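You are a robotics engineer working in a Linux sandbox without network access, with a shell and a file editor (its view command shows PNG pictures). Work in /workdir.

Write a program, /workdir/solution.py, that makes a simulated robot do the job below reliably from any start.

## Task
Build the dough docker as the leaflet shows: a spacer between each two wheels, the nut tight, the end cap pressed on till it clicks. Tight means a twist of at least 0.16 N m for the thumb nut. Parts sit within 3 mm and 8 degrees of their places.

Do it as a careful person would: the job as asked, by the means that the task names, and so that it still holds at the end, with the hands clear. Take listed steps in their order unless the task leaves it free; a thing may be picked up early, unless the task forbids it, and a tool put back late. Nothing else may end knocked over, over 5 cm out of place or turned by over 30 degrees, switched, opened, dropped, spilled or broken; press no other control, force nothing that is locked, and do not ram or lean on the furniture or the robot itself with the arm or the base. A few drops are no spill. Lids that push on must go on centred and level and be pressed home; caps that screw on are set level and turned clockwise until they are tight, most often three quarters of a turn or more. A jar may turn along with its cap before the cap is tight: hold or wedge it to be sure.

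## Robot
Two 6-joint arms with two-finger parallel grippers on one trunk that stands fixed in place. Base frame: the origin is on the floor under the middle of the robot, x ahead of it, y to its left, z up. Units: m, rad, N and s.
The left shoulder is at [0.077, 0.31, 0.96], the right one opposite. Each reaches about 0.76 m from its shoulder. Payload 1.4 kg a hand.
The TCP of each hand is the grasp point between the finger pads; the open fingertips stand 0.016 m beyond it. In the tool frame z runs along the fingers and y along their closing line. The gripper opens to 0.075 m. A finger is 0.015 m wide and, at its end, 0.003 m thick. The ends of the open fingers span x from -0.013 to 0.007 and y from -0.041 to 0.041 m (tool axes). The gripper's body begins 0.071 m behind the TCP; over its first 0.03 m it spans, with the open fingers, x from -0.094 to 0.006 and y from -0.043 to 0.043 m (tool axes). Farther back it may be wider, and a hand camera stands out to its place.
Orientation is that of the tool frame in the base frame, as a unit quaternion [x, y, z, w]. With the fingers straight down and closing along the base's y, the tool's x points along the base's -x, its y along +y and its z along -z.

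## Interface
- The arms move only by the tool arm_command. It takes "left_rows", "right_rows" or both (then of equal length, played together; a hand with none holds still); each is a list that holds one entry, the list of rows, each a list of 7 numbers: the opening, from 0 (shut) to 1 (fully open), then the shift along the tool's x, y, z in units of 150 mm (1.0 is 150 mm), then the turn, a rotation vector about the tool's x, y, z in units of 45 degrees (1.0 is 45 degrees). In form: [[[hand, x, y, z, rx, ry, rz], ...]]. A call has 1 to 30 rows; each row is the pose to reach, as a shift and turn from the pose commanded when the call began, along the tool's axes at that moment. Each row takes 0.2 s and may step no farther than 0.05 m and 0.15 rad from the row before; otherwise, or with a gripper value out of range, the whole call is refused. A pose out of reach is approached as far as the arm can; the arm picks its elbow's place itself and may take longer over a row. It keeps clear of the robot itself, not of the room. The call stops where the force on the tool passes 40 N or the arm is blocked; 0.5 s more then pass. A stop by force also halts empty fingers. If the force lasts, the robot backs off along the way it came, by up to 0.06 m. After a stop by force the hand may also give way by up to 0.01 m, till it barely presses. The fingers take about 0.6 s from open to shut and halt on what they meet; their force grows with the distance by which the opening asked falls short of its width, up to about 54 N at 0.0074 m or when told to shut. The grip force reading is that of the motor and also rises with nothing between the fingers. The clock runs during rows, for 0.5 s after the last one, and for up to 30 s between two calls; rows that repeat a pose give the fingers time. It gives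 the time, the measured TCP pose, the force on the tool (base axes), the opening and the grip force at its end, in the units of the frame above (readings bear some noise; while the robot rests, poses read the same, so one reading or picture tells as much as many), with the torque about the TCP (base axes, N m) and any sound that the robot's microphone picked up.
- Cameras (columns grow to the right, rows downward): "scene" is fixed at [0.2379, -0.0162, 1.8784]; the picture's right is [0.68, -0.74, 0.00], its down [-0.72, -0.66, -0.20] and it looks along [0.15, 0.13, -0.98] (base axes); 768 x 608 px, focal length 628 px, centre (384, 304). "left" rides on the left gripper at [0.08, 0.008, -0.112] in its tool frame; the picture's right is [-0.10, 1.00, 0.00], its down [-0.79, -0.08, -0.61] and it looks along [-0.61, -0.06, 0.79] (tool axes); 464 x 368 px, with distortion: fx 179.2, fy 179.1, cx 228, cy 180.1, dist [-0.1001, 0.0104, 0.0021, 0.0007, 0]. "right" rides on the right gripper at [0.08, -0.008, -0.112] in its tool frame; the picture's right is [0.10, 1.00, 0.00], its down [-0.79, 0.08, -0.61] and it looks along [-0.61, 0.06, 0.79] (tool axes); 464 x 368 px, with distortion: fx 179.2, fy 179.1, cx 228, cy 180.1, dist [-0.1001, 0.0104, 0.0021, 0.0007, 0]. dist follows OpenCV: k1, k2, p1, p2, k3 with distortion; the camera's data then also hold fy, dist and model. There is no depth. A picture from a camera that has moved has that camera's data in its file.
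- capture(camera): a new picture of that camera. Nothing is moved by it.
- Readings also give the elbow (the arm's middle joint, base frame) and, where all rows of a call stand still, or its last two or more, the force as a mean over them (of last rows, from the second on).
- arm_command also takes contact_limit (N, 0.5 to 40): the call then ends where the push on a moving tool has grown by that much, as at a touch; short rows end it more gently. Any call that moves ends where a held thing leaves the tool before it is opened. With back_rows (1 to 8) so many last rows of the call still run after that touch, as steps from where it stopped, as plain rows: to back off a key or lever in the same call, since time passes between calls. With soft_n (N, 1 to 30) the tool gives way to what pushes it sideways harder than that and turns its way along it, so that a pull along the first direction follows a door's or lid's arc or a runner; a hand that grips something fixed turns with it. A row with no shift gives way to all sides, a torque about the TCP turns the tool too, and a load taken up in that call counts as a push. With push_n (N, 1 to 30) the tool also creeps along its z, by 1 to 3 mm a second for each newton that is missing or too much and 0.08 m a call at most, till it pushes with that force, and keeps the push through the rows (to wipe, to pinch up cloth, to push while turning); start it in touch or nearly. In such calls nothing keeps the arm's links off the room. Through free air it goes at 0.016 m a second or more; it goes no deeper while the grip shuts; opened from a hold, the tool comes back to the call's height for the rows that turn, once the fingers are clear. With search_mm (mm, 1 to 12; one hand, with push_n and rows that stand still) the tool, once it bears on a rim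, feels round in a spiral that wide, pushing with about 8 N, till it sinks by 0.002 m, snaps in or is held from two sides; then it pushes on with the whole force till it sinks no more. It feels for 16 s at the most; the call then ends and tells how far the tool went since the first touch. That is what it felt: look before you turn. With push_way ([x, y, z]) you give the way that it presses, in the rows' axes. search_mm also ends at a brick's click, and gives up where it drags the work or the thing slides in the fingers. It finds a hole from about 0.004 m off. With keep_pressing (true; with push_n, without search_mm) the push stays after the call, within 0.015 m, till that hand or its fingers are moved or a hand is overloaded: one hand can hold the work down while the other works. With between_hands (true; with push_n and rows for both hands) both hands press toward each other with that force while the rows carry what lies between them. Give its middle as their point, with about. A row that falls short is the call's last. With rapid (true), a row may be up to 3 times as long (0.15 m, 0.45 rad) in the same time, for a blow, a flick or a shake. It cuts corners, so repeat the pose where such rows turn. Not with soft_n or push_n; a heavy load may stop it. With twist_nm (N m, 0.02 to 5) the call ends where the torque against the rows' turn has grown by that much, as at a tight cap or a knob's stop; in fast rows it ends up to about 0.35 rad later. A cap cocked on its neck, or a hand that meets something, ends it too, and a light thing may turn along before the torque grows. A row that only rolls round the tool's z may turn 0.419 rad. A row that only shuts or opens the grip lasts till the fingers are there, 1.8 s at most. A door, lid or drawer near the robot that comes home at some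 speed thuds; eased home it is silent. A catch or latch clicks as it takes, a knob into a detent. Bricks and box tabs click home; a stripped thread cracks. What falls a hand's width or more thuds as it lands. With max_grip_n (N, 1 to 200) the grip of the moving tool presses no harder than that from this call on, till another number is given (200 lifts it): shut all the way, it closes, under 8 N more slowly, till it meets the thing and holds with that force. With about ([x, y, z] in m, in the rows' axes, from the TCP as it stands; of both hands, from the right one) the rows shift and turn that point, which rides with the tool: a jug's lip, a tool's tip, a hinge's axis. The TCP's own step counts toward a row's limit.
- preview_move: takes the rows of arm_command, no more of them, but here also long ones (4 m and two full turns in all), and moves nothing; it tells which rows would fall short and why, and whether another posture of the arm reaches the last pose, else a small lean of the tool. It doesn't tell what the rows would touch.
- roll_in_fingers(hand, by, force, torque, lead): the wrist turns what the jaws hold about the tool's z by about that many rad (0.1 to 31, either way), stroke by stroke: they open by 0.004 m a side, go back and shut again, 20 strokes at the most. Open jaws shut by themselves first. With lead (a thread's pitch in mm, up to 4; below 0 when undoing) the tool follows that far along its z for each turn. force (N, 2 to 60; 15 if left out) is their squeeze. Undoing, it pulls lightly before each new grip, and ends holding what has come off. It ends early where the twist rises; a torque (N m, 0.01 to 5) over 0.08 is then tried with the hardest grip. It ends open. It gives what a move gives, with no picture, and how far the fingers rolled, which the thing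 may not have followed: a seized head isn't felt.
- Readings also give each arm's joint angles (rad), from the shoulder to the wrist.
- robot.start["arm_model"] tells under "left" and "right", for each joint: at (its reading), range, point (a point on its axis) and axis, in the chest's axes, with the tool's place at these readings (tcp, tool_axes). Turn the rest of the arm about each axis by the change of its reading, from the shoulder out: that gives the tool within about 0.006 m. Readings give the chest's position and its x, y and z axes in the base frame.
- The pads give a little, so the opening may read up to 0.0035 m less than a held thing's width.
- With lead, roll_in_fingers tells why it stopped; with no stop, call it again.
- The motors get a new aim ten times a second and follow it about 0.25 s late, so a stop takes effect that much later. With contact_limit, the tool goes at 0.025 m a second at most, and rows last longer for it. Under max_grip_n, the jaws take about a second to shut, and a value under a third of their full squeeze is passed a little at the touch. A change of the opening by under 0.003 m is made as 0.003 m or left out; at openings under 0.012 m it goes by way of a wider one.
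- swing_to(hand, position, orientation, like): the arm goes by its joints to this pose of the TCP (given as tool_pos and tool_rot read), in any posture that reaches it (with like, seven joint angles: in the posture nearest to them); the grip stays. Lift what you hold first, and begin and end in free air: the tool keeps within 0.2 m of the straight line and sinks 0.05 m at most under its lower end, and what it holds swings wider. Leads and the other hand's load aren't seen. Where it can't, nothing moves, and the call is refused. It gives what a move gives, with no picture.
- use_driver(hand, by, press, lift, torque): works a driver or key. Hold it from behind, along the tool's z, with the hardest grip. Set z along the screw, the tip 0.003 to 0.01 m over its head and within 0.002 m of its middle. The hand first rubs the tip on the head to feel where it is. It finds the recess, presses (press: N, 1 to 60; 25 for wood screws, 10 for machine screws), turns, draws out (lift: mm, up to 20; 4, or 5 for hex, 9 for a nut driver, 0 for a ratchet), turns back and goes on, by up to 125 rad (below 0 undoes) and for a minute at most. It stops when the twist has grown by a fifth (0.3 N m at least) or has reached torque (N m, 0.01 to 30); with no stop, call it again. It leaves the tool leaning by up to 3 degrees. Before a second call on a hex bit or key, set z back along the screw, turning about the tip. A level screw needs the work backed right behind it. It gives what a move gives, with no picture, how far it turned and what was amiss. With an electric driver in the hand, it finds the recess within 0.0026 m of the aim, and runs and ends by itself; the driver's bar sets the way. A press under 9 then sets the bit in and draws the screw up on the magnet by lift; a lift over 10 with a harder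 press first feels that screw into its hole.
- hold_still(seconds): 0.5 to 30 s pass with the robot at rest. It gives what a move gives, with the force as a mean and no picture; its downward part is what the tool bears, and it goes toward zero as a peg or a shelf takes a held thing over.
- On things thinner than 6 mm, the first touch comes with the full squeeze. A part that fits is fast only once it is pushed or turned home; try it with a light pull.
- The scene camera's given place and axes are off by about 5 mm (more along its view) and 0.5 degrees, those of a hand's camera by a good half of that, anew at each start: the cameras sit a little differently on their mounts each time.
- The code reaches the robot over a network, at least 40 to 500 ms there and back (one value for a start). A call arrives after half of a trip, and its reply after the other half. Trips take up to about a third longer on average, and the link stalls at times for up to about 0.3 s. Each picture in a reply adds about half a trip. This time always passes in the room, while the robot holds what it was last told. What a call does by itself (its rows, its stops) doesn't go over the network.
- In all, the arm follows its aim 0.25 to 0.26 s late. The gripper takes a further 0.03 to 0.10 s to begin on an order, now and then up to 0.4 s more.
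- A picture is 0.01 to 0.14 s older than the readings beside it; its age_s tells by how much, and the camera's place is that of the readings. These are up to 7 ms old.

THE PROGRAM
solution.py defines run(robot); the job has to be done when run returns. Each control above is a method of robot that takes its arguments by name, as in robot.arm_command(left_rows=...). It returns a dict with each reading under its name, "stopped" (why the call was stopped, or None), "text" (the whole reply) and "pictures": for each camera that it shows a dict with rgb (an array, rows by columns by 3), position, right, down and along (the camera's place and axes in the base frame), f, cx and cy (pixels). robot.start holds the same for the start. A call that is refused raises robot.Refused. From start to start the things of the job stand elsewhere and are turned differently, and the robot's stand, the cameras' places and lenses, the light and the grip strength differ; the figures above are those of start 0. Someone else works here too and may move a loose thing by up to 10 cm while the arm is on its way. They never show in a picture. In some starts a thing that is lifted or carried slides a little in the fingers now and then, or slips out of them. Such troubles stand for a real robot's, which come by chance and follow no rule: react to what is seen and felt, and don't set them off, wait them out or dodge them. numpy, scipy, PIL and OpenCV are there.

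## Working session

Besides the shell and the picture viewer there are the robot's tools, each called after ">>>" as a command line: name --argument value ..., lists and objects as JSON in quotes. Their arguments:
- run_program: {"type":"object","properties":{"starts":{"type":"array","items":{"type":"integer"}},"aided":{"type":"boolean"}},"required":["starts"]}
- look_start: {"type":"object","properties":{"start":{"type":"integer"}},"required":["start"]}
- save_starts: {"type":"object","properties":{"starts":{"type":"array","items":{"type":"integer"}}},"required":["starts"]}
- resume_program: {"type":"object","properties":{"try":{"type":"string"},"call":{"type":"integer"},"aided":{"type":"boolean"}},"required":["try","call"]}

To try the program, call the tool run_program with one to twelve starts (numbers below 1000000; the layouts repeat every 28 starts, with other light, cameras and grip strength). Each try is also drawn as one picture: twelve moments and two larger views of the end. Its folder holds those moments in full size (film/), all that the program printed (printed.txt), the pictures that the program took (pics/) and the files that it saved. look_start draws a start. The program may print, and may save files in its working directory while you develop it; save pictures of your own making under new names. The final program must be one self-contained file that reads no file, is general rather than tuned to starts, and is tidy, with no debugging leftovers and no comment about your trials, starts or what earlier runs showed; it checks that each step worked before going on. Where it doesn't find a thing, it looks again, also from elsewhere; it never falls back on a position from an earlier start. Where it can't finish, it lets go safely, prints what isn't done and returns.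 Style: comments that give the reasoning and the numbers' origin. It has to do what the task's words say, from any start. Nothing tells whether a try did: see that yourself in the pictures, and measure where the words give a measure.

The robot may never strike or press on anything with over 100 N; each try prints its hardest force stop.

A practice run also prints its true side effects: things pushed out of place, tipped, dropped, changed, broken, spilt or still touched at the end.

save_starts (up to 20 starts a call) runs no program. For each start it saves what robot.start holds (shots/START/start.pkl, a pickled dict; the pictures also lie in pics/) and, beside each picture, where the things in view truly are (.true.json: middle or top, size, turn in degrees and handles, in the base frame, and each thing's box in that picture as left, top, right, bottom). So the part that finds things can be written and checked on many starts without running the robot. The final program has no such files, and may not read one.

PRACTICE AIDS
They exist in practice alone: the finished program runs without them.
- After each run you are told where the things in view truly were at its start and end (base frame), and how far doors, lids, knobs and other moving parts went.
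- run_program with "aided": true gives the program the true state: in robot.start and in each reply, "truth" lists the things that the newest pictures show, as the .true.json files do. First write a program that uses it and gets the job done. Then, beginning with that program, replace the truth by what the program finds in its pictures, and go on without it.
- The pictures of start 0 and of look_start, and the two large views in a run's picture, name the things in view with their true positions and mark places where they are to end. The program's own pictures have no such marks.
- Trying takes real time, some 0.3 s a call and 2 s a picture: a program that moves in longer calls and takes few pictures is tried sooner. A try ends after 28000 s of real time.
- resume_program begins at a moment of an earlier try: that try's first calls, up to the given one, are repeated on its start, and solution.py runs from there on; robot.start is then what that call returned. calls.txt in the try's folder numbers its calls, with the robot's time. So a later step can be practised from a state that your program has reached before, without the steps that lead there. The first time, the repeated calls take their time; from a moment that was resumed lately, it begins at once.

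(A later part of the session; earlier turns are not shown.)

>>> run_program --starts '[71737,738666,393437,266787,367198,225512,864477,133987,450792,636714,776147,698123]'

```text
start 71737: the program ran to its end; ended at 850 s after 384 calls; force stops 0; side effects: none; picture: runs/045_start71737/film.png
truly, at the start (base frame, m): brass bush middle [0.294, -0.098, 0.744], turned -59.0 degrees; pin wheel middle [0.543, 0.031, 0.744], turned -73.0 degrees; blue spacer middle [0.44, -0.269, 0.744], turned -42.0 degrees; pin wheel middle [0.5, 0.141, 0.744], turned -54.0 degrees; blue spacer middle [0.342, -0.111, 0.744], turned -53.0 degrees; pin wheel middle [0.442, 0.001, 0.744], turned -1.0 degrees; blue spacer middle [0.401, -0.159, 0.744], turned -37.0 degrees; pin wheel middle [0.389, 0.159, 0.744], turned 6.0 degrees; blue spacer middle [0.293, -0.142, 0.744], turned -16.0 degrees; pin wheel middle [0.365, 0.019, 0.744], turned 20.0 degrees; blue spacer middle [0.364, -0.22, 0.744], turned -2.0 degrees; pin wheel middle [0.294, 0.16, 0.744], turned 13.0 degrees; blue spacer middle [0.268, -0.218, 0.744], turned 35.0 degrees; pin wheel middle [0.267, -0.019, 0.744], turned 58.0 degrees; brass bush middle [0.325, -0.323, 0.744], turned 149.0 degrees; thumb nut middle [0.469, -0.184, 0.746], turned -34.0 degrees
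truly, at the end (base frame, m): pin wheel middle [0.425, -0.101, 0.842], turned -82.0 degrees; pin wheel middle [0.425, -0.101, 0.808], turned -87.0 degrees; pin wheel middle [0.425, -0.101, 0.825], turned -14.0 degrees; blue spacer middle [0.425, -0.101, 0.867], turned -82.0 degrees; pin wheel middle [0.425, -0.1, 0.875], turned -8.0 degrees; pin wheel middle [0.425, -0.1, 0.791], turned 26.0 degrees; blue spacer middle [0.425, -0.101, 0.783], turned 4.0 degrees; pin wheel middle [0.425, -0.1, 0.858], turned -7.0 degrees; blue spacer middle [0.425, -0.101, 0.85], turned 56.0 degrees; pin wheel middle [0.425, -0.1, 0.774], turned 28.0 degrees; brass bush middle [0.425, -0.1, 0.884], turned -173.0 degrees; thumb nut middle [0.425, -0.101, 0.895], turned -20.0 degrees; red end cap middle [0.425, -0.101, 0.911], turned -22.0 degrees; pink box right lid wing middle [0.276, 0.411, 0.741], turned to 0.0 degrees (shut 90.0, open 0.0); pink box right back ear middle [0.266, 0.517, 0.741], turned to 0.0 degrees (shut 90.0, open 0.0); pink box back wall middle [0.368, 0.516, 0.741], turned to -0.0 degrees (shut 90.0, open 0.0)
truly, parts that move: pink box right lid wing turns from 90 (shut) to 0 (open) degrees: 0 at the start, 0 to 0 on the way, 0 at the end; pink box right back ear turns from 90 (shut) to 0 (open) degrees: 0 at the start, 0 to 0 on the way, 0 at the end; pink box back wall turns from 90 (shut) to 0 (open) degrees: -0 at the start, -0 to -0 on the way, -0 at the end
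The dough docker is built.

start 738666: the program ran to its end; ended at 816 s after 399 calls; force stops 0; side effects: none; picture: runs/045_start738666/film.png
truly, at the start (base frame, m): brass bush middle [0.636, -0.092, 0.744], turned -177.0 degrees; pin wheel middle [0.596, 0.115, 0.744], turned -86.0 degrees; blue spacer middle [0.53, -0.109, 0.744], turned -51.0 degrees; pin wheel middle [0.535, 0.221, 0.744], turned -37.0 degrees; blue spacer middle [0.371, -0.007, 0.744], turned -29.0 degrees; pin wheel middle [0.495, 0.12, 0.744], turned -8.0 degrees; blue spacer middle [0.456, -0.159, 0.744], turned -45.0 degrees; pin wheel middle [0.424, 0.212, 0.744], turned -16.0 degrees; blue spacer middle [0.522, -0.193, 0.744], turned 122.0 degrees; pin wheel middle [0.415, 0.119, 0.744], turned 20.0 degrees; blue spacer middle [0.448, -0.084, 0.744], turned 42.0 degrees; pin wheel middle [0.325, 0.21, 0.744], turned 36.0 degrees; blue spacer middle [0.331, -0.143, 0.744], turned 45.0 degrees; pin wheel middle [0.31, 0.093, 0.744], turned 65.0 degrees; brass bush middle [0.341, -0.204, 0.744], turned 46.0 degrees; thumb nut middle [0.582, -0.108, 0.746], turned 8.0 degrees
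truly, at the end (base frame, m): brass bush middle [0.471, -0.001, 0.884], turned -165.0 degrees; pin wheel middle [0.471, -0.001, 0.875], turned -114.0 degrees; blue spacer middle [0.471, -0.001, 0.867], turned -33.0 degrees; pin wheel middle [0.471, -0.001, 0.842], turned -74.0 degrees; blue spacer middle [0.471, -0.001, 0.816], turned -34.0 degrees; pin wheel middle [0.471, -0.001, 0.858], turned -45.0 degrees; pin wheel middle [0.471, -0.001, 0.791], turned -37.0 degrees; blue spacer middle [0.471, -0.001, 0.85], turned 135.0 degrees; pin wheel middle [0.471, -0.001, 0.808], turned -3.0 degrees; blue spacer middle [0.471, -0.001, 0.833], turned 49.0 degrees; pin wheel middle [0.471, -0.001, 0.825], turned 35.0 degrees; pin wheel middle [0.471, -0.001, 0.774], turned 71.0 degrees; thumb nut middle [0.471, -0.001, 0.895], turned 23.0 degrees; cooling rack middle [0.54, -0.53, 0.879], turned -90.0 degrees; pink box right side middle [0.316, 0.724, 0.741], turned to -0.0 degrees (shut 90.0, open 0.0); pink box right front ear middle [0.316, 0.831, 0.741], turned to -0.0 degrees (shut 90.0, open 0.0)
truly, parts that move: pink box right side turns from 90 (shut) to 0 (open) degrees: -0 at the start, -0 to -0 on the way, -0 at the end; pink box right front ear turns from 90 (shut) to 0 (open) degrees: -0 at the start, -0 to -0 on the way, -0 at the end
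The dough docker is built.

start 393437: the program ran to its end; ended at 763 s after 385 calls; force stops 0; side effects: none; picture: runs/045_start393437/film.png
truly, at the start (base frame, m): brass bush middle [0.525, 0.057, 0.744], turned 160.0 degrees; pin wheel middle [0.583, 0.275, 0.744], turned -93.0 degrees; blue spacer middle [0.485, -0.049, 0.744], turned -27.0 degrees; pin wheel middle [0.502, 0.361, 0.744], turned -54.0 degrees; blue spacer middle [0.546, 0.006, 0.744], turned -27.0 degrees; pin wheel middle [0.397, 0.148, 0.744], turned -21.0 degrees; blue spacer middle [0.45, 0.048, 0.744], turned -20.0 degrees; pin wheel middle [0.415, 0.359, 0.744], turned -2.0 degrees; blue spacer middle [0.417, -0.017, 0.744], turned 5.0 degrees; pin wheel middle [0.486, 0.248, 0.744], turned 12.0 degrees; blue spacer middle [0.323, -0.004, 0.744], turned 68.0 degrees; pin wheel middle [0.323, 0.367, 0.744], turned 48.0 degrees; blue spacer middle [0.316, 0.067, 0.744], turned 19.0 degrees; pin wheel middle [0.345, 0.257, 0.744], turned 49.0 degrees; brass bush middle [0.576, -0.045, 0.744], turned 108.0 degrees; thumb nut middle [0.59, 0.092, 0.746], turned -18.0 degrees
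truly, at the end (base frame, m): pin wheel middle [0.475, 0.149, 0.875], turned -93.0 degrees; pin wheel middle [0.475, 0.149, 0.842], turned -92.0 degrees; blue spacer middle [0.475, 0.149, 0.867], turned -16.0 degrees; pin wheel middle [0.475, 0.149, 0.791], turned -21.0 degrees; pin wheel middle [0.475, 0.149, 0.825], turned -20.0 degrees; pin wheel middle [0.475, 0.149, 0.858], turned 16.0 degrees; pin wheel middle [0.475, 0.149, 0.774], turned 16.0 degrees; pin wheel middle [0.475, 0.149, 0.808], turned 52.0 degrees; brass bush middle [0.475, 0.149, 0.884], turned 123.0 degrees; thumb nut middle [0.475, 0.149, 0.895], turned -44.0 degrees; red end cap middle [0.475, 0.149, 0.911], turned 70.0 degrees; cooling rack middle [0.54, -0.38, 0.879], turned -90.0 degrees; pink box lid flap middle [0.418, 0.567, 0.741], turned to 0.0 degrees (shut 90.0, open 0.0); pink box right lid wing middle [0.326, 0.661, 0.741], turned to 0.0 degrees (shut 90.0, open 0.0); pink box lid middle [0.418, 0.664, 0.741], turned to 0.0 degrees (shut 90.0, open 0.0); pink box left lid wing middle [0.51, 0.661, 0.741], turned to 0.0 degrees (shut 90.0, open 0.0)
truly, parts that move: pink box lid flap turns from 90 (shut) to 0 (open) degrees: 0 at the start, 0 to 0 on the way, 0 at the end; pink box right lid wing turns from 90 (shut) to 0 (open) degrees: 0 at the start, 0 to 0 on the way, 0 at the end; pink box lid turns from 90 (shut) to 0 (open) degrees: 0 at the start, 0 to 0 on the way, 0 at the end; pink box left lid wing turns from 90 (shut) to 0 (open) degrees: 0 at the start, 0 to 0 on the way, 0 at the end
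The dough docker is built.

start 266787: the program ran to its end; ended at 749 s after 398 calls; force stops 0; side effects: none; picture: runs/045_start266787/film.png
truly, at the start (base frame, m): brass bush middle [0.599, 0.263, 0.744], turned -83.0 degrees; pin wheel middle [0.479, 0.525, 0.744], turned -11.0 degrees; blue spacer middle [0.552, 0.314, 0.744], turned -39.0 degrees; pin wheel middle [0.345, 0.567, 0.744], turned 19.0 degrees; blue spacer middle [0.524, 0.355, 0.744], turned -72.0 degrees; pin wheel middle [0.425, 0.448, 0.744], turned 25.0 degrees; blue spacer middle [0.576, 0.227, 0.744], turned 48.0 degrees; pin wheel middle [0.232, 0.502, 0.744], turned 51.0 degrees; blue spacer middle [0.493, 0.235, 0.744], turned 39.0 degrees; pin wheel middle [0.378, 0.319, 0.744], turned 65.0 degrees; blue spacer middle [0.445, 0.164, 0.744], turned 75.0 degrees; pin wheel middle [0.168, 0.439, 0.744], turned 73.0 degrees; blue spacer middle [0.345, 0.237, 0.744], turned 116.0 degrees; pin wheel middle [0.298, 0.416, 0.744], turned 133.0 degrees; brass bush middle [0.522, 0.142, 0.744], turned 16.0 degrees; thumb nut middle [0.588, 0.41, 0.746], turned 31.0 degrees
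truly, at the end (base frame, m): brass bush middle [0.44, 0.367, 0.884], turned -68.0 degrees; pin wheel middle [0.44, 0.367, 0.842], turned 10.0 degrees; pin wheel middle [0.44, 0.367, 0.774], turned -26.0 degrees; blue spacer middle [0.44, 0.367, 0.867], turned -11.0 degrees; pin wheel middle [0.44, 0.367, 0.858], turned 82.0 degrees; pin wheel middle [0.44, 0.367, 0.808], turned 47.0 degrees; pin wheel middle [0.44, 0.367, 0.791], turned 78.0 degrees; pin wheel middle [0.44, 0.367, 0.875], turned 10.0 degrees; pin wheel middle [0.44, 0.367, 0.825], turned 82.0 degrees; thumb nut middle [0.44, 0.367, 0.895], turned -18.0 degrees; red end cap middle [0.44, 0.367, 0.911], turned 33.0 degrees; docker frame middle [0.494, 0.422, 0.832], turned -45.0 degrees; leaflet middle [0.546, 0.692, 0.873], turned -46.0 degrees; doughnut middle [0.211, 0.782, 0.753], turned -41.0 degrees; pink box left lid wing middle [0.105, 0.757, 0.741], turned to 0.0 degrees (shut 90.0, open 0.0); pink box lid middle [0.038, 0.695, 0.741], turned to 0.0 degrees (shut 90.0, open 0.0)
truly, parts that move: pink box left lid wing turns from 90 (shut) to 0 (open) degrees: 0 at the start, 0 to 0 on the way, 0 at the end; pink box lid turns from 90 (shut) to 0 (open) degrees: 0 at the start, 0 to 0 on the way, 0 at the end
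The dough docker is built.

start 367198: the program ran to its end; ended at 735 s after 399 calls; force stops 0; side effects: none; picture: runs/045_start367198/film.png
truly, at the start (base frame, m): brass bush middle [0.725, 0.009, 0.744], turned 22.0 degrees; pin wheel middle [0.608, 0.28, 0.744], turned -84.0 degrees; blue spacer middle [0.509, 0.035, 0.744], turned -36.0 degrees; pin wheel middle [0.507, 0.304, 0.744], turned -76.0 degrees; blue spacer middle [0.418, 0.116, 0.744], turned 74.0 degrees; pin wheel middle [0.554, 0.176, 0.744], turned -23.0 degrees; blue spacer middle [0.424, -0.073, 0.744], turned 8.0 degrees; pin wheel middle [0.424, 0.307, 0.744], turned -8.0 degrees; blue spacer middle [0.519, -0.066, 0.744], turned 41.0 degrees; pin wheel middle [0.435, 0.208, 0.744], turned 10.0 degrees; blue spacer middle [0.348, 0.072, 0.744], turned 44.0 degrees; pin wheel middle [0.336, 0.349, 0.744], turned 22.0 degrees; blue spacer middle [0.296, -0.008, 0.744], turned 55.0 degrees; pin wheel middle [0.32, 0.218, 0.744], turned 41.0 degrees; brass bush middle [0.399, 0.045, 0.744], turned 179.0 degrees; thumb nut middle [0.627, -0.029, 0.746], turned 10.0 degrees
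truly, at the end (base frame, m): brass bush middle [0.469, 0.098, 0.884], turned 50.0 degrees; pin wheel middle [0.469, 0.098, 0.858], turned -97.0 degrees; blue spacer middle [0.469, 0.098, 0.867], turned -52.0 degrees; pin wheel middle [0.469, 0.098, 0.842], turned -97.0 degrees; blue spacer middle [0.469, 0.098, 0.85], turned 65.0 degrees; pin wheel middle [0.469, 0.098, 0.875], turned -25.0 degrees; pin wheel middle [0.469, 0.098, 0.774], turned -26.0 degrees; blue spacer middle [0.469, 0.098, 0.833], turned 61.0 degrees; pin wheel middle [0.469, 0.098, 0.825], turned 10.0 degrees; pin wheel middle [0.469, 0.098, 0.808], turned -26.0 degrees; pin wheel middle [0.47, 0.098, 0.791], turned 47.0 degrees; thumb nut middle [0.469, 0.098, 0.895], turned 29.0 degrees; red end cap middle [0.469, 0.098, 0.911], turned 14.0 degrees; cooling rack middle [0.54, -0.43, 0.879], turned -90.0 degrees; doughnut middle [0.602, 0.554, 0.753], turned -86.0 degrees
truly, parts that move: pink box lid flap turns from 90 (shut) to 0 (open) degrees: 0 at the start, 0 to 0 on the way, 0 at the end; pink box right lid wing turns from 90 (shut) to 0 (open) degrees: 0 at the start, 0 to 0 on the way, 0 at the end; pink box lid turns from 90 (shut) to 0 (open) degrees: 0 at the start, 0 to 0 on the way, 0 at the end; pink box left lid wing turns from 90 (shut) to 0 (open) degrees: 0 at the start, 0 to 0 on the way, 0 at the end
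The dough docker is built.

start 225512: the program ran to its end; ended at 874 s after 435 calls; force stops 0; side effects: none; picture: runs/045_start225512/film.png
truly, at the start (base frame, m): brass bush middle [0.339, -0.032, 0.744], turned -137.0 degrees; pin wheel middle [0.634, 0.134, 0.744], turned -91.0 degrees; blue spacer middle [0.531, -0.176, 0.744], turned -79.0 degrees; pin wheel middle [0.55, 0.184, 0.744], turned -46.0 degrees; blue spacer middle [0.462, -0.049, 0.744], turned 0.0 degrees; pin wheel middle [0.55, 0.094, 0.744], turned -24.0 degrees; blue spacer middle [0.51, -0.095, 0.744], turned -166.0 degrees; pin wheel middle [0.507, 0.28, 0.744], turned -24.0 degrees; blue spacer middle [0.414, -0.036, 0.744], turned 158.0 degrees; pin wheel middle [0.465, 0.119, 0.744], turned 20.0 degrees; blue spacer middle [0.419, -0.237, 0.744], turned 42.0 degrees; pin wheel middle [0.388, 0.205, 0.744], turned 67.0 degrees; blue spacer middle [0.469, -0.217, 0.744], turned 69.0 degrees; pin wheel middle [0.358, 0.078, 0.744], turned 65.0 degrees; brass bush middle [0.477, 0.021, 0.744], turned -34.0 degrees; thumb nut middle [0.7, -0.095, 0.746], turned 125.0 degrees
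truly, at the end (base frame, m): pin wheel middle [0.519, -0.002, 0.875], turned -105.0 degrees; pin wheel middle [0.519, -0.002, 0.825], turned -66.0 degrees; pin wheel middle [0.519, -0.002, 0.858], turned -32.0 degrees; blue spacer middle [0.519, -0.002, 0.85], turned -158.0 degrees; pin wheel middle [0.519, -0.002, 0.842], turned -68.0 degrees; pin wheel middle [0.519, -0.002, 0.808], turned 9.0 degrees; blue spacer middle [0.519, -0.002, 0.867], turned 66.0 degrees; pin wheel middle [0.52, -0.002, 0.791], turned 40.0 degrees; pin wheel middle [0.52, -0.002, 0.774], turned 78.0 degrees; brass bush middle [0.519, -0.002, 0.884], turned 10.0 degrees; thumb nut middle [0.519, -0.002, 0.895], turned 142.0 degrees; red end cap middle [0.519, -0.002, 0.911], turned -117.0 degrees; pink box lid flap middle [0.468, 0.417, 0.741], turned to 0.0 degrees (shut 90.0, open 0.0); pink box lid middle [0.468, 0.514, 0.741], turned to 0.0 degrees (shut 90.0, open 0.0); cooling rack middle [0.59, -0.53, 0.879], turned -90.0 degrees; pink box left lid wing middle [0.56, 0.511, 0.741], turned to 0.0 degrees (shut 90.0, open 0.0)
truly, parts that move: pink box lid flap turns from 90 (shut) to 0 (open) degrees: 0 at the start, 0 to 0 on the way, 0 at the end; pink box lid turns from 90 (shut) to 0 (open) degrees: 0 at the start, 0 to 0 on the way, 0 at the end; pink box left lid wing turns from 90 (shut) to 0 (open) degrees: 0 at the start, 0 to 0 on the way, 0 at the end
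The dough docker is built.

start 864477: the program ran to its end; ended at 895 s after 469 calls; force stops 0; side effects: none; picture: runs/045_start864477/film.png
truly, at the start (base frame, m): brass bush middle [0.467, -0.257, 0.744], turned 164.0 degrees; pin wheel middle [0.598, 0.079, 0.744], turned -61.0 degrees; blue spacer middle [0.525, -0.205, 0.744], turned -53.0 degrees; pin wheel middle [0.505, 0.154, 0.744], turned -29.0 degrees; blue spacer middle [0.412, -0.086, 0.744], turned -62.0 degrees; pin wheel middle [0.505, 0.05, 0.744], turned -13.0 degrees; blue spacer middle [0.512, -0.256, 0.744], turned -18.0 degrees; pin wheel middle [0.416, 0.201, 0.744], turned 7.0 degrees; blue spacer middle [0.409, -0.185, 0.744], turned 6.0 degrees; pin wheel middle [0.415, 0.069, 0.744], turned 20.0 degrees; blue spacer middle [0.361, -0.272, 0.744], turned 35.0 degrees; pin wheel middle [0.318, 0.186, 0.744], turned -74.0 degrees; blue spacer middle [0.349, -0.206, 0.744], turned 47.0 degrees; pin wheel middle [0.327, -0.077, 0.744], turned 71.0 degrees; brass bush middle [0.405, -0.28, 0.744], turned 79.0 degrees; thumb nut middle [0.576, -0.136, 0.746], turned 17.0 degrees
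truly, at the end (base frame, m): pin wheel middle [0.476, -0.051, 0.858], turned -82.0 degrees; blue spacer middle [0.476, -0.051, 0.867], turned -33.0 degrees; pin wheel middle [0.476, -0.051, 0.825], turned -33.0 degrees; pin wheel middle [0.476, -0.051, 0.875], turned -40.0 degrees; pin wheel middle [0.476, -0.051, 0.808], turned -3.0 degrees; pin wheel middle [0.476, -0.051, 0.842], turned -6.0 degrees; pin wheel middle [0.475, -0.051, 0.791], turned -78.0 degrees; pin wheel middle [0.476, -0.051, 0.774], turned 62.0 degrees; brass bush middle [0.476, -0.051, 0.884], turned 124.0 degrees; thumb nut middle [0.475, -0.051, 0.895], turned 32.0 degrees; red end cap middle [0.475, -0.051, 0.911], turned 22.0 degrees; pink box right lid wing middle [0.326, 0.461, 0.741], turned to 0.0 degrees (shut 90.0, open 0.0); pink box lid middle [0.418, 0.464, 0.741], turned to 0.0 degrees (shut 90.0, open 0.0); cooling rack middle [0.54, -0.58, 0.879], turned -90.0 degrees; pink box back wall middle [0.418, 0.566, 0.741], turned to -0.0 degrees (shut 90.0, open 0.0); pink box lid flap middle [0.418, 0.367, 0.741], turned to 0.0 degrees (shut 90.0, open 0.0)
truly, parts that move: pink box right lid wing turns from 90 (shut) to 0 (open) degrees: 0 at the start, 0 to 0 on the way, 0 at the end; pink box lid turns from 90 (shut) to 0 (open) degrees: 0 at the start, 0 to 0 on the way, 0 at the end; pink box back wall turns from 90 (shut) to 0 (open) degrees: -0 at the start, -0 to -0 on the way, -0 at the end; pink box lid flap turns from 90 (shut) to 0 (open) degrees: 0 at the start, 0 to 0 on the way, 0 at the end
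The dough docker is built.

start 133987: the program ran to its end; ended at 764 s after 420 calls; force stops 0; side effects: none; picture: runs/045_start133987/film.png
truly, at the start (base frame, m): brass bush middle [0.532, -0.289, 0.744], turned 58.0 degrees; pin wheel middle [0.638, 0.046, 0.744], turned -66.0 degrees; blue spacer middle [0.59, -0.216, 0.744], turned -88.0 degrees; pin wheel middle [0.563, 0.136, 0.744], turned -53.0 degrees; blue spacer middle [0.559, -0.158, 0.744], turned 0.0 degrees; pin wheel middle [0.55, 0.044, 0.744], turned -24.0 degrees; blue spacer middle [0.534, -0.229, 0.744], turned -21.0 degrees; pin wheel middle [0.468, 0.149, 0.744], turned -2.0 degrees; blue spacer middle [0.441, -0.103, 0.744], turned 1.0 degrees; pin wheel middle [0.469, 0.051, 0.744], turned 5.0 degrees; blue spacer middle [0.35, -0.091, 0.744], turned 46.0 degrees; pin wheel middle [0.36, 0.174, 0.744], turned 38.0 degrees; blue spacer middle [0.464, -0.254, 0.744], turned 45.0 degrees; pin wheel middle [0.387, -0.014, 0.744], turned 91.0 degrees; brass bush middle [0.413, -0.255, 0.744], turned -13.0 degrees; thumb nut middle [0.615, -0.136, 0.746], turned 75.0 degrees
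truly, at the end (base frame, m): brass bush middle [0.521, -0.052, 0.884], turned 121.0 degrees; pin wheel middle [0.521, -0.052, 0.875], turned -74.0 degrees; blue spacer middle [0.521, -0.052, 0.867], turned -69.0 degrees; pin wheel middle [0.521, -0.051, 0.825], turned -77.0 degrees; pin wheel middle [0.521, -0.052, 0.842], turned -37.0 degrees; pin wheel middle [0.521, -0.052, 0.858], turned -6.0 degrees; pin wheel middle [0.521, -0.052, 0.791], turned -1.0 degrees; pin wheel middle [0.521, -0.052, 0.774], turned 25.0 degrees; pin wheel middle [0.521, -0.052, 0.808], turned 99.0 degrees; thumb nut middle [0.521, -0.052, 0.895], turned 90.0 degrees; red end cap middle [0.521, -0.052, 0.911], turned 15.0 degrees; pink box lid middle [0.468, 0.464, 0.741], turned to 0.0 degrees (shut 90.0, open 0.0); pink box lid flap middle [0.468, 0.367, 0.741], turned to 0.0 degrees (shut 90.0, open 0.0); cooling rack middle [0.59, -0.58, 0.879], turned -90.0 degrees; pink box left lid wing middle [0.56, 0.461, 0.741], turned to 0.0 degrees (shut 90.0, open 0.0); pink box left back ear middle [0.57, 0.567, 0.741], turned to 0.0 degrees (shut 90.0, open 0.0)
truly, parts that move: pink box lid turns from 90 (shut) to 0 (open) degrees: 0 at the start, 0 to 0 on the way, 0 at the end; pink box lid flap turns from 90 (shut) to 0 (open) degrees: 0 at the start, 0 to 0 on the way, 0 at the end; pink box left lid wing turns from 90 (shut) to 0 (open) degrees: 0 at the start, 0 to 0 on the way, 0 at the end; pink box left back ear turns from 90 (shut) to 0 (open) degrees: 0 at the start, 0 to 0 on the way, 0 at the end
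The dough docker is built.

start 450792: the program ran to its end; ended at 726 s after 389 calls; force stops 0; side effects: none; picture: runs/045_start450792/film.png
truly, at the start (base frame, m): brass bush middle [0.387, -0.058, 0.744], turned 26.0 degrees; pin wheel middle [0.599, 0.126, 0.744], turned -56.0 degrees; blue spacer middle [0.535, -0.182, 0.744], turned -57.0 degrees; pin wheel middle [0.5, 0.134, 0.744], turned -46.0 degrees; blue spacer middle [0.447, -0.142, 0.744], turned -19.0 degrees; pin wheel middle [0.564, 0.028, 0.744], turned -10.0 degrees; blue spacer middle [0.473, -0.212, 0.744], turned -27.0 degrees; pin wheel middle [0.472, 0.227, 0.744], turned 16.0 degrees; blue spacer middle [0.391, -0.184, 0.744], turned 39.0 degrees; pin wheel middle [0.471, 0.043, 0.744], turned 28.0 degrees; blue spacer middle [0.369, -0.265, 0.744], turned 91.0 degrees; pin wheel middle [0.347, 0.153, 0.744], turned 45.0 degrees; blue spacer middle [0.33, -0.158, 0.744], turned 87.0 degrees; pin wheel middle [0.341, 0.033, 0.744], turned 85.0 degrees; brass bush middle [0.461, -0.266, 0.744], turned 2.0 degrees; thumb nut middle [0.582, -0.113, 0.746], turned -25.0 degrees
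truly, at the end (base frame, m): brass bush middle [0.47, -0.051, 0.884], turned 7.0 degrees; pin wheel middle [0.47, -0.051, 0.842], turned -76.0 degrees; blue spacer middle [0.47, -0.052, 0.867], turned -38.0 degrees; pin wheel middle [0.47, -0.051, 0.825], turned -80.0 degrees; pin wheel middle [0.47, -0.051, 0.858], turned 5.0 degrees; pin wheel middle [0.47, -0.052, 0.808], turned -6.0 degrees; pin wheel middle [0.47, -0.051, 0.875], turned -6.0 degrees; pin wheel middle [0.47, -0.052, 0.774], turned 32.0 degrees; pin wheel middle [0.47, -0.052, 0.791], turned 68.0 degrees; thumb nut middle [0.47, -0.052, 0.895], turned -61.0 degrees; red end cap middle [0.47, -0.052, 0.911], turned 39.0 degrees; pink box right lid wing middle [0.326, 0.461, 0.741], turned to 0.0 degrees (shut 90.0, open 0.0); cooling rack middle [0.54, -0.58, 0.879], turned -90.0 degrees; pink box lid middle [0.418, 0.464, 0.741], turned to 0.0 degrees (shut 90.0, open 0.0); pink box lid flap middle [0.418, 0.367, 0.741], turned to 0.0 degrees (shut 90.0, open 0.0); pink box left lid wing middle [0.51, 0.461, 0.741], turned to 0.0 degrees (shut 90.0, open 0.0)
truly, parts that move: pink box right lid wing turns from 90 (shut) to 0 (open) degrees: 0 at the start, 0 to 0 on the way, 0 at the end; pink box lid turns from 90 (shut) to 0 (open) degrees: 0 at the start, 0 to 0 on the way, 0 at the end; pink box lid flap turns from 90 (shut) to 0 (open) degrees: 0 at the start, 0 to 0 on the way, 0 at the end; pink box left lid wing turns from 90 (shut) to 0 (open) degrees: 0 at the start, 0 to 0 on the way, 0 at the end
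The dough docker is built.

start 636714: the program ran to its end; ended at 839 s after 448 calls; force stops 0; side effects: none; picture: runs/045_start636714/film.png
truly, at the start (base frame, m): brass bush middle [0.421, -0.013, 0.744], turned -151.0 degrees; pin wheel middle [0.641, 0.105, 0.744], turned -50.0 degrees; blue spacer middle [0.498, -0.195, 0.744], turned -79.0 degrees; pin wheel middle [0.57, 0.235, 0.744], turned -52.0 degrees; blue spacer middle [0.503, -0.133, 0.744], turned -4.0 degrees; pin wheel middle [0.55, 0.095, 0.744], turned 84.0 degrees; blue spacer middle [0.515, -0.241, 0.744], turned 8.0 degrees; pin wheel middle [0.477, 0.216, 0.744], turned 16.0 degrees; blue spacer middle [0.573, -0.191, 0.744], turned 45.0 degrees; pin wheel middle [0.465, 0.119, 0.744], turned 20.0 degrees; blue spacer middle [0.411, -0.219, 0.744], turned 35.0 degrees; pin wheel middle [0.372, 0.203, 0.744], turned 35.0 degrees; blue spacer middle [0.504, -0.052, 0.744], turned 146.0 degrees; pin wheel middle [0.367, 0.063, 0.744], turned 78.0 degrees; brass bush middle [0.575, -0.238, 0.744], turned -174.0 degrees; thumb nut middle [0.58, -0.097, 0.746], turned -30.0 degrees
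truly, at the end (base frame, m): pin wheel middle [0.519, 0.0, 0.875], turned -71.0 degrees; pin wheel middle [0.52, 0.0, 0.858], turned -71.0 degrees; pin wheel middle [0.519, -0.001, 0.841], turned 63.0 degrees; blue spacer middle [0.52, 0.0, 0.833], turned 86.0 degrees; pin wheel middle [0.519, 0.0, 0.808], turned 8.0 degrees; blue spacer middle [0.52, 0.0, 0.85], turned 63.0 degrees; pin wheel middle [0.519, 0.0, 0.825], turned 9.0 degrees; pin wheel middle [0.519, 0.0, 0.791], turned 3.0 degrees; blue spacer middle [0.52, 0.0, 0.867], turned 100.0 degrees; pin wheel middle [0.519, -0.001, 0.774], turned 76.0 degrees; brass bush middle [0.52, 0.0, 0.884], turned -111.0 degrees; thumb nut middle [0.52, -0.001, 0.895], turned -13.0 degrees; red end cap middle [0.52, -0.001, 0.911], turned -6.0 degrees; pink box right lid wing middle [0.376, 0.511, 0.741], turned to 0.0 degrees (shut 90.0, open 0.0); cooling rack middle [0.59, -0.53, 0.879], turned -90.0 degrees; pink box lid middle [0.468, 0.514, 0.741], turned to 0.0 degrees (shut 90.0, open 0.0)
truly, parts that move: pink box right lid wing turns from 90 (shut) to 0 (open) degrees: 0 at the start, 0 to 0 on the way, 0 at the end; pink box lid turns from 90 (shut) to 0 (open) degrees: 0 at the start, 0 to 0 on the way, 0 at the end
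The dough docker is built.

start 776147: the program ran to its end; ended at 891 s after 419 calls; force stops 0; side effects: none; picture: runs/045_start776147/film.png
truly, at the start (base frame, m): brass bush middle [0.727, -0.152, 0.744], turned -12.0 degrees; pin wheel middle [0.647, 0.152, 0.744], turned -41.0 degrees; blue spacer middle [0.513, -0.167, 0.744], turned 84.0 degrees; pin wheel middle [0.551, 0.195, 0.744], turned -37.0 degrees; blue spacer middle [0.504, -0.105, 0.744], turned -21.0 degrees; pin wheel middle [0.544, 0.075, 0.744], turned 4.0 degrees; blue spacer middle [0.548, -0.244, 0.744], turned -17.0 degrees; pin wheel middle [0.465, 0.209, 0.744], turned -2.0 degrees; blue spacer middle [0.45, 0.003, 0.744], turned 3.0 degrees; pin wheel middle [0.465, 0.119, 0.744], turned 20.0 degrees; blue spacer middle [0.34, -0.08, 0.744], turned -34.0 degrees; pin wheel middle [0.371, 0.244, 0.744], turned 57.0 degrees; blue spacer middle [0.369, -0.15, 0.744], turned 54.0 degrees; pin wheel middle [0.366, 0.007, 0.744], turned 78.0 degrees; brass bush middle [0.473, -0.044, 0.744], turned -37.0 degrees; thumb nut middle [0.567, -0.099, 0.746], turned 8.0 degrees
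truly, at the end (base frame, m): pin wheel middle [0.519, -0.001, 0.858], turned -70.0 degrees; blue spacer middle [0.519, -0.001, 0.816], turned 100.0 degrees; pin wheel middle [0.519, -0.001, 0.841], turned -64.0 degrees; blue spacer middle [0.519, -0.001, 0.833], turned -12.0 degrees; pin wheel middle [0.519, -0.001, 0.875], turned 38.0 degrees; blue spacer middle [0.519, -0.001, 0.867], turned 56.0 degrees; pin wheel middle [0.519, -0.001, 0.808], turned -34.0 degrees; blue spacer middle [0.519, -0.001, 0.85], turned -12.0 degrees; pin wheel middle [0.519, -0.001, 0.825], turned 6.0 degrees; pin wheel middle [0.519, -0.001, 0.774], turned 44.0 degrees; pin wheel middle [0.519, -0.001, 0.791], turned 67.0 degrees; thumb nut middle [0.519, -0.001, 0.895], turned 19.0 degrees; red end cap middle [0.519, -0.001, 0.911], turned 41.0 degrees; pink box right lid wing middle [0.376, 0.511, 0.741], turned to 0.0 degrees (shut 90.0, open 0.0); cooling rack middle [0.59, -0.53, 0.879], turned -90.0 degrees; pink box lid middle [0.468, 0.514, 0.741], turned to 0.0 degrees (shut 90.0, open 0.0)
truly, parts that move: pink box right lid wing turns from 90 (shut) to 0 (open) degrees: 0 at the start, 0 to 0 on the way, 0 at the end; pink box lid turns from 90 (shut) to 0 (open) degrees: 0 at the start, 0 to 0 on the way, 0 at the end
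The dough docker is built.

start 698123: the program ran to its end; ended at 829 s after 382 calls; force stops 0; side effects: none; picture: runs/045_start698123/film.png
truly, at the start (base frame, m): brass bush middle [0.334, -0.256, 0.744], turned -56.0 degrees; pin wheel middle [0.591, 0.078, 0.744], turned -97.0 degrees; blue spacer middle [0.574, -0.163, 0.744], turned -59.0 degrees; pin wheel middle [0.521, 0.183, 0.744], turned -48.0 degrees; blue spacer middle [0.504, -0.174, 0.744], turned -165.0 degrees; pin wheel middle [0.505, 0.05, 0.744], turned -25.0 degrees; blue spacer middle [0.466, -0.248, 0.744], turned 12.0 degrees; pin wheel middle [0.432, 0.224, 0.744], turned 0.0 degrees; blue spacer middle [0.457, -0.167, 0.744], turned 7.0 degrees; pin wheel middle [0.415, 0.069, 0.744], turned 20.0 degrees; blue spacer middle [0.337, -0.207, 0.744], turned 52.0 degrees; pin wheel middle [0.332, 0.164, 0.744], turned 21.0 degrees; blue spacer middle [0.37, -0.144, 0.744], turned 43.0 degrees; pin wheel middle [0.357, -0.059, 0.744], turned -139.0 degrees; brass bush middle [0.416, -0.27, 0.744], turned -81.0 degrees; thumb nut middle [0.465, -0.108, 0.746], turned -7.0 degrees
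truly, at the end (base frame, m): pin wheel middle [0.474, -0.051, 0.875], turned -109.0 degrees; blue spacer middle [0.474, -0.051, 0.867], turned -37.0 degrees; pin wheel middle [0.474, -0.051, 0.825], turned -81.0 degrees; pin wheel middle [0.474, -0.051, 0.842], turned -42.0 degrees; pin wheel middle [0.474, -0.051, 0.808], turned -41.0 degrees; pin wheel middle [0.474, -0.051, 0.858], turned -19.0 degrees; pin wheel middle [0.473, -0.051, 0.774], turned -9.0 degrees; pin wheel middle [0.474, -0.051, 0.791], turned -148.0 degrees; brass bush middle [0.473, -0.051, 0.884], turned -52.0 degrees; thumb nut middle [0.474, -0.051, 0.895], turned -48.0 degrees; red end cap middle [0.474, -0.051, 0.911], turned 44.0 degrees; pink box right lid wing middle [0.326, 0.461, 0.741], turned to 0.0 degrees (shut 90.0, open 0.0); cooling rack middle [0.54, -0.58, 0.879], turned -90.0 degrees; pink box lid middle [0.418, 0.464, 0.741], turned to 0.0 degrees (shut 90.0, open 0.0); pink box back wall middle [0.418, 0.566, 0.741], turned to -0.0 degrees (shut 90.0, open 0.0); pink box lid flap middle [0.418, 0.367, 0.741], turned to 0.0 degrees (shut 90.0, open 0.0)
truly, parts that move: pink box right lid wing turns from 90 (shut) to 0 (open) degrees: 0 at the start, 0 to 0 on the way, 0 at the end; pink box lid turns from 90 (shut) to 0 (open) degrees: 0 at the start, 0 to 0 on the way, 0 at the end; pink box back wall turns from 90 (shut) to 0 (open) degrees: -0 at the start, -0 to -0 on the way, -0 at the end; pink box lid flap turns from 90 (shut) to 0 (open) degrees: 0 at the start, 0 to 0 on the way, 0 at the end
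The dough docker is built.
```

```bash
cd /workdir/runs; python3 - <<'EOF'
import cv2,glob,numpy as np
out=[]
for d in sorted(glob.glob('045_*')):
    f=sorted(p for p in glob.glob(d+'/pics/*.png') if 'scene' not in p)[-1]
    im=cv2.resize(cv2.imread(f)[90:200,175:285],None,fx=1.9,fy=1.9,interpolation=cv2.INTER_CUBIC)
    cv2.putText(im,d[9:],(4,18),0,0.6,(0,0,255),2); out.append(im)
cv2.imwrite('/workdir/w/v.jpg',np.vstack([np.hstack(out[i:i+6]) for i in (0,6)]))
EOF
cmp /workdir/solution.py 045_start698123/solution.py && echo "installed file = tested file"; grep -n -E "^(import|from) " /workdir/solution.py
```

```text
installed file = tested file
10:import re
12:import cv2
13:import numpy as np
14:from scipy.spatial.transform import Rotation
```

View /workdir/w/v.jpg

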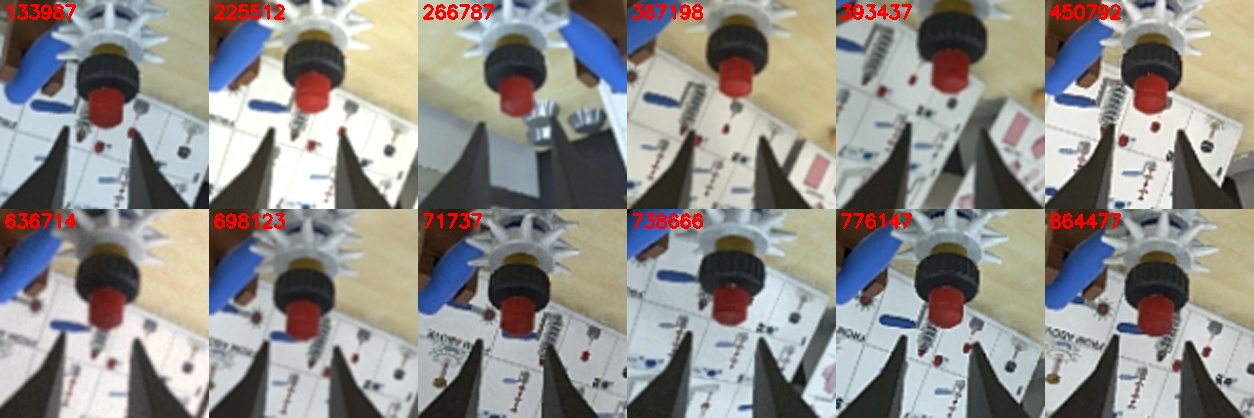

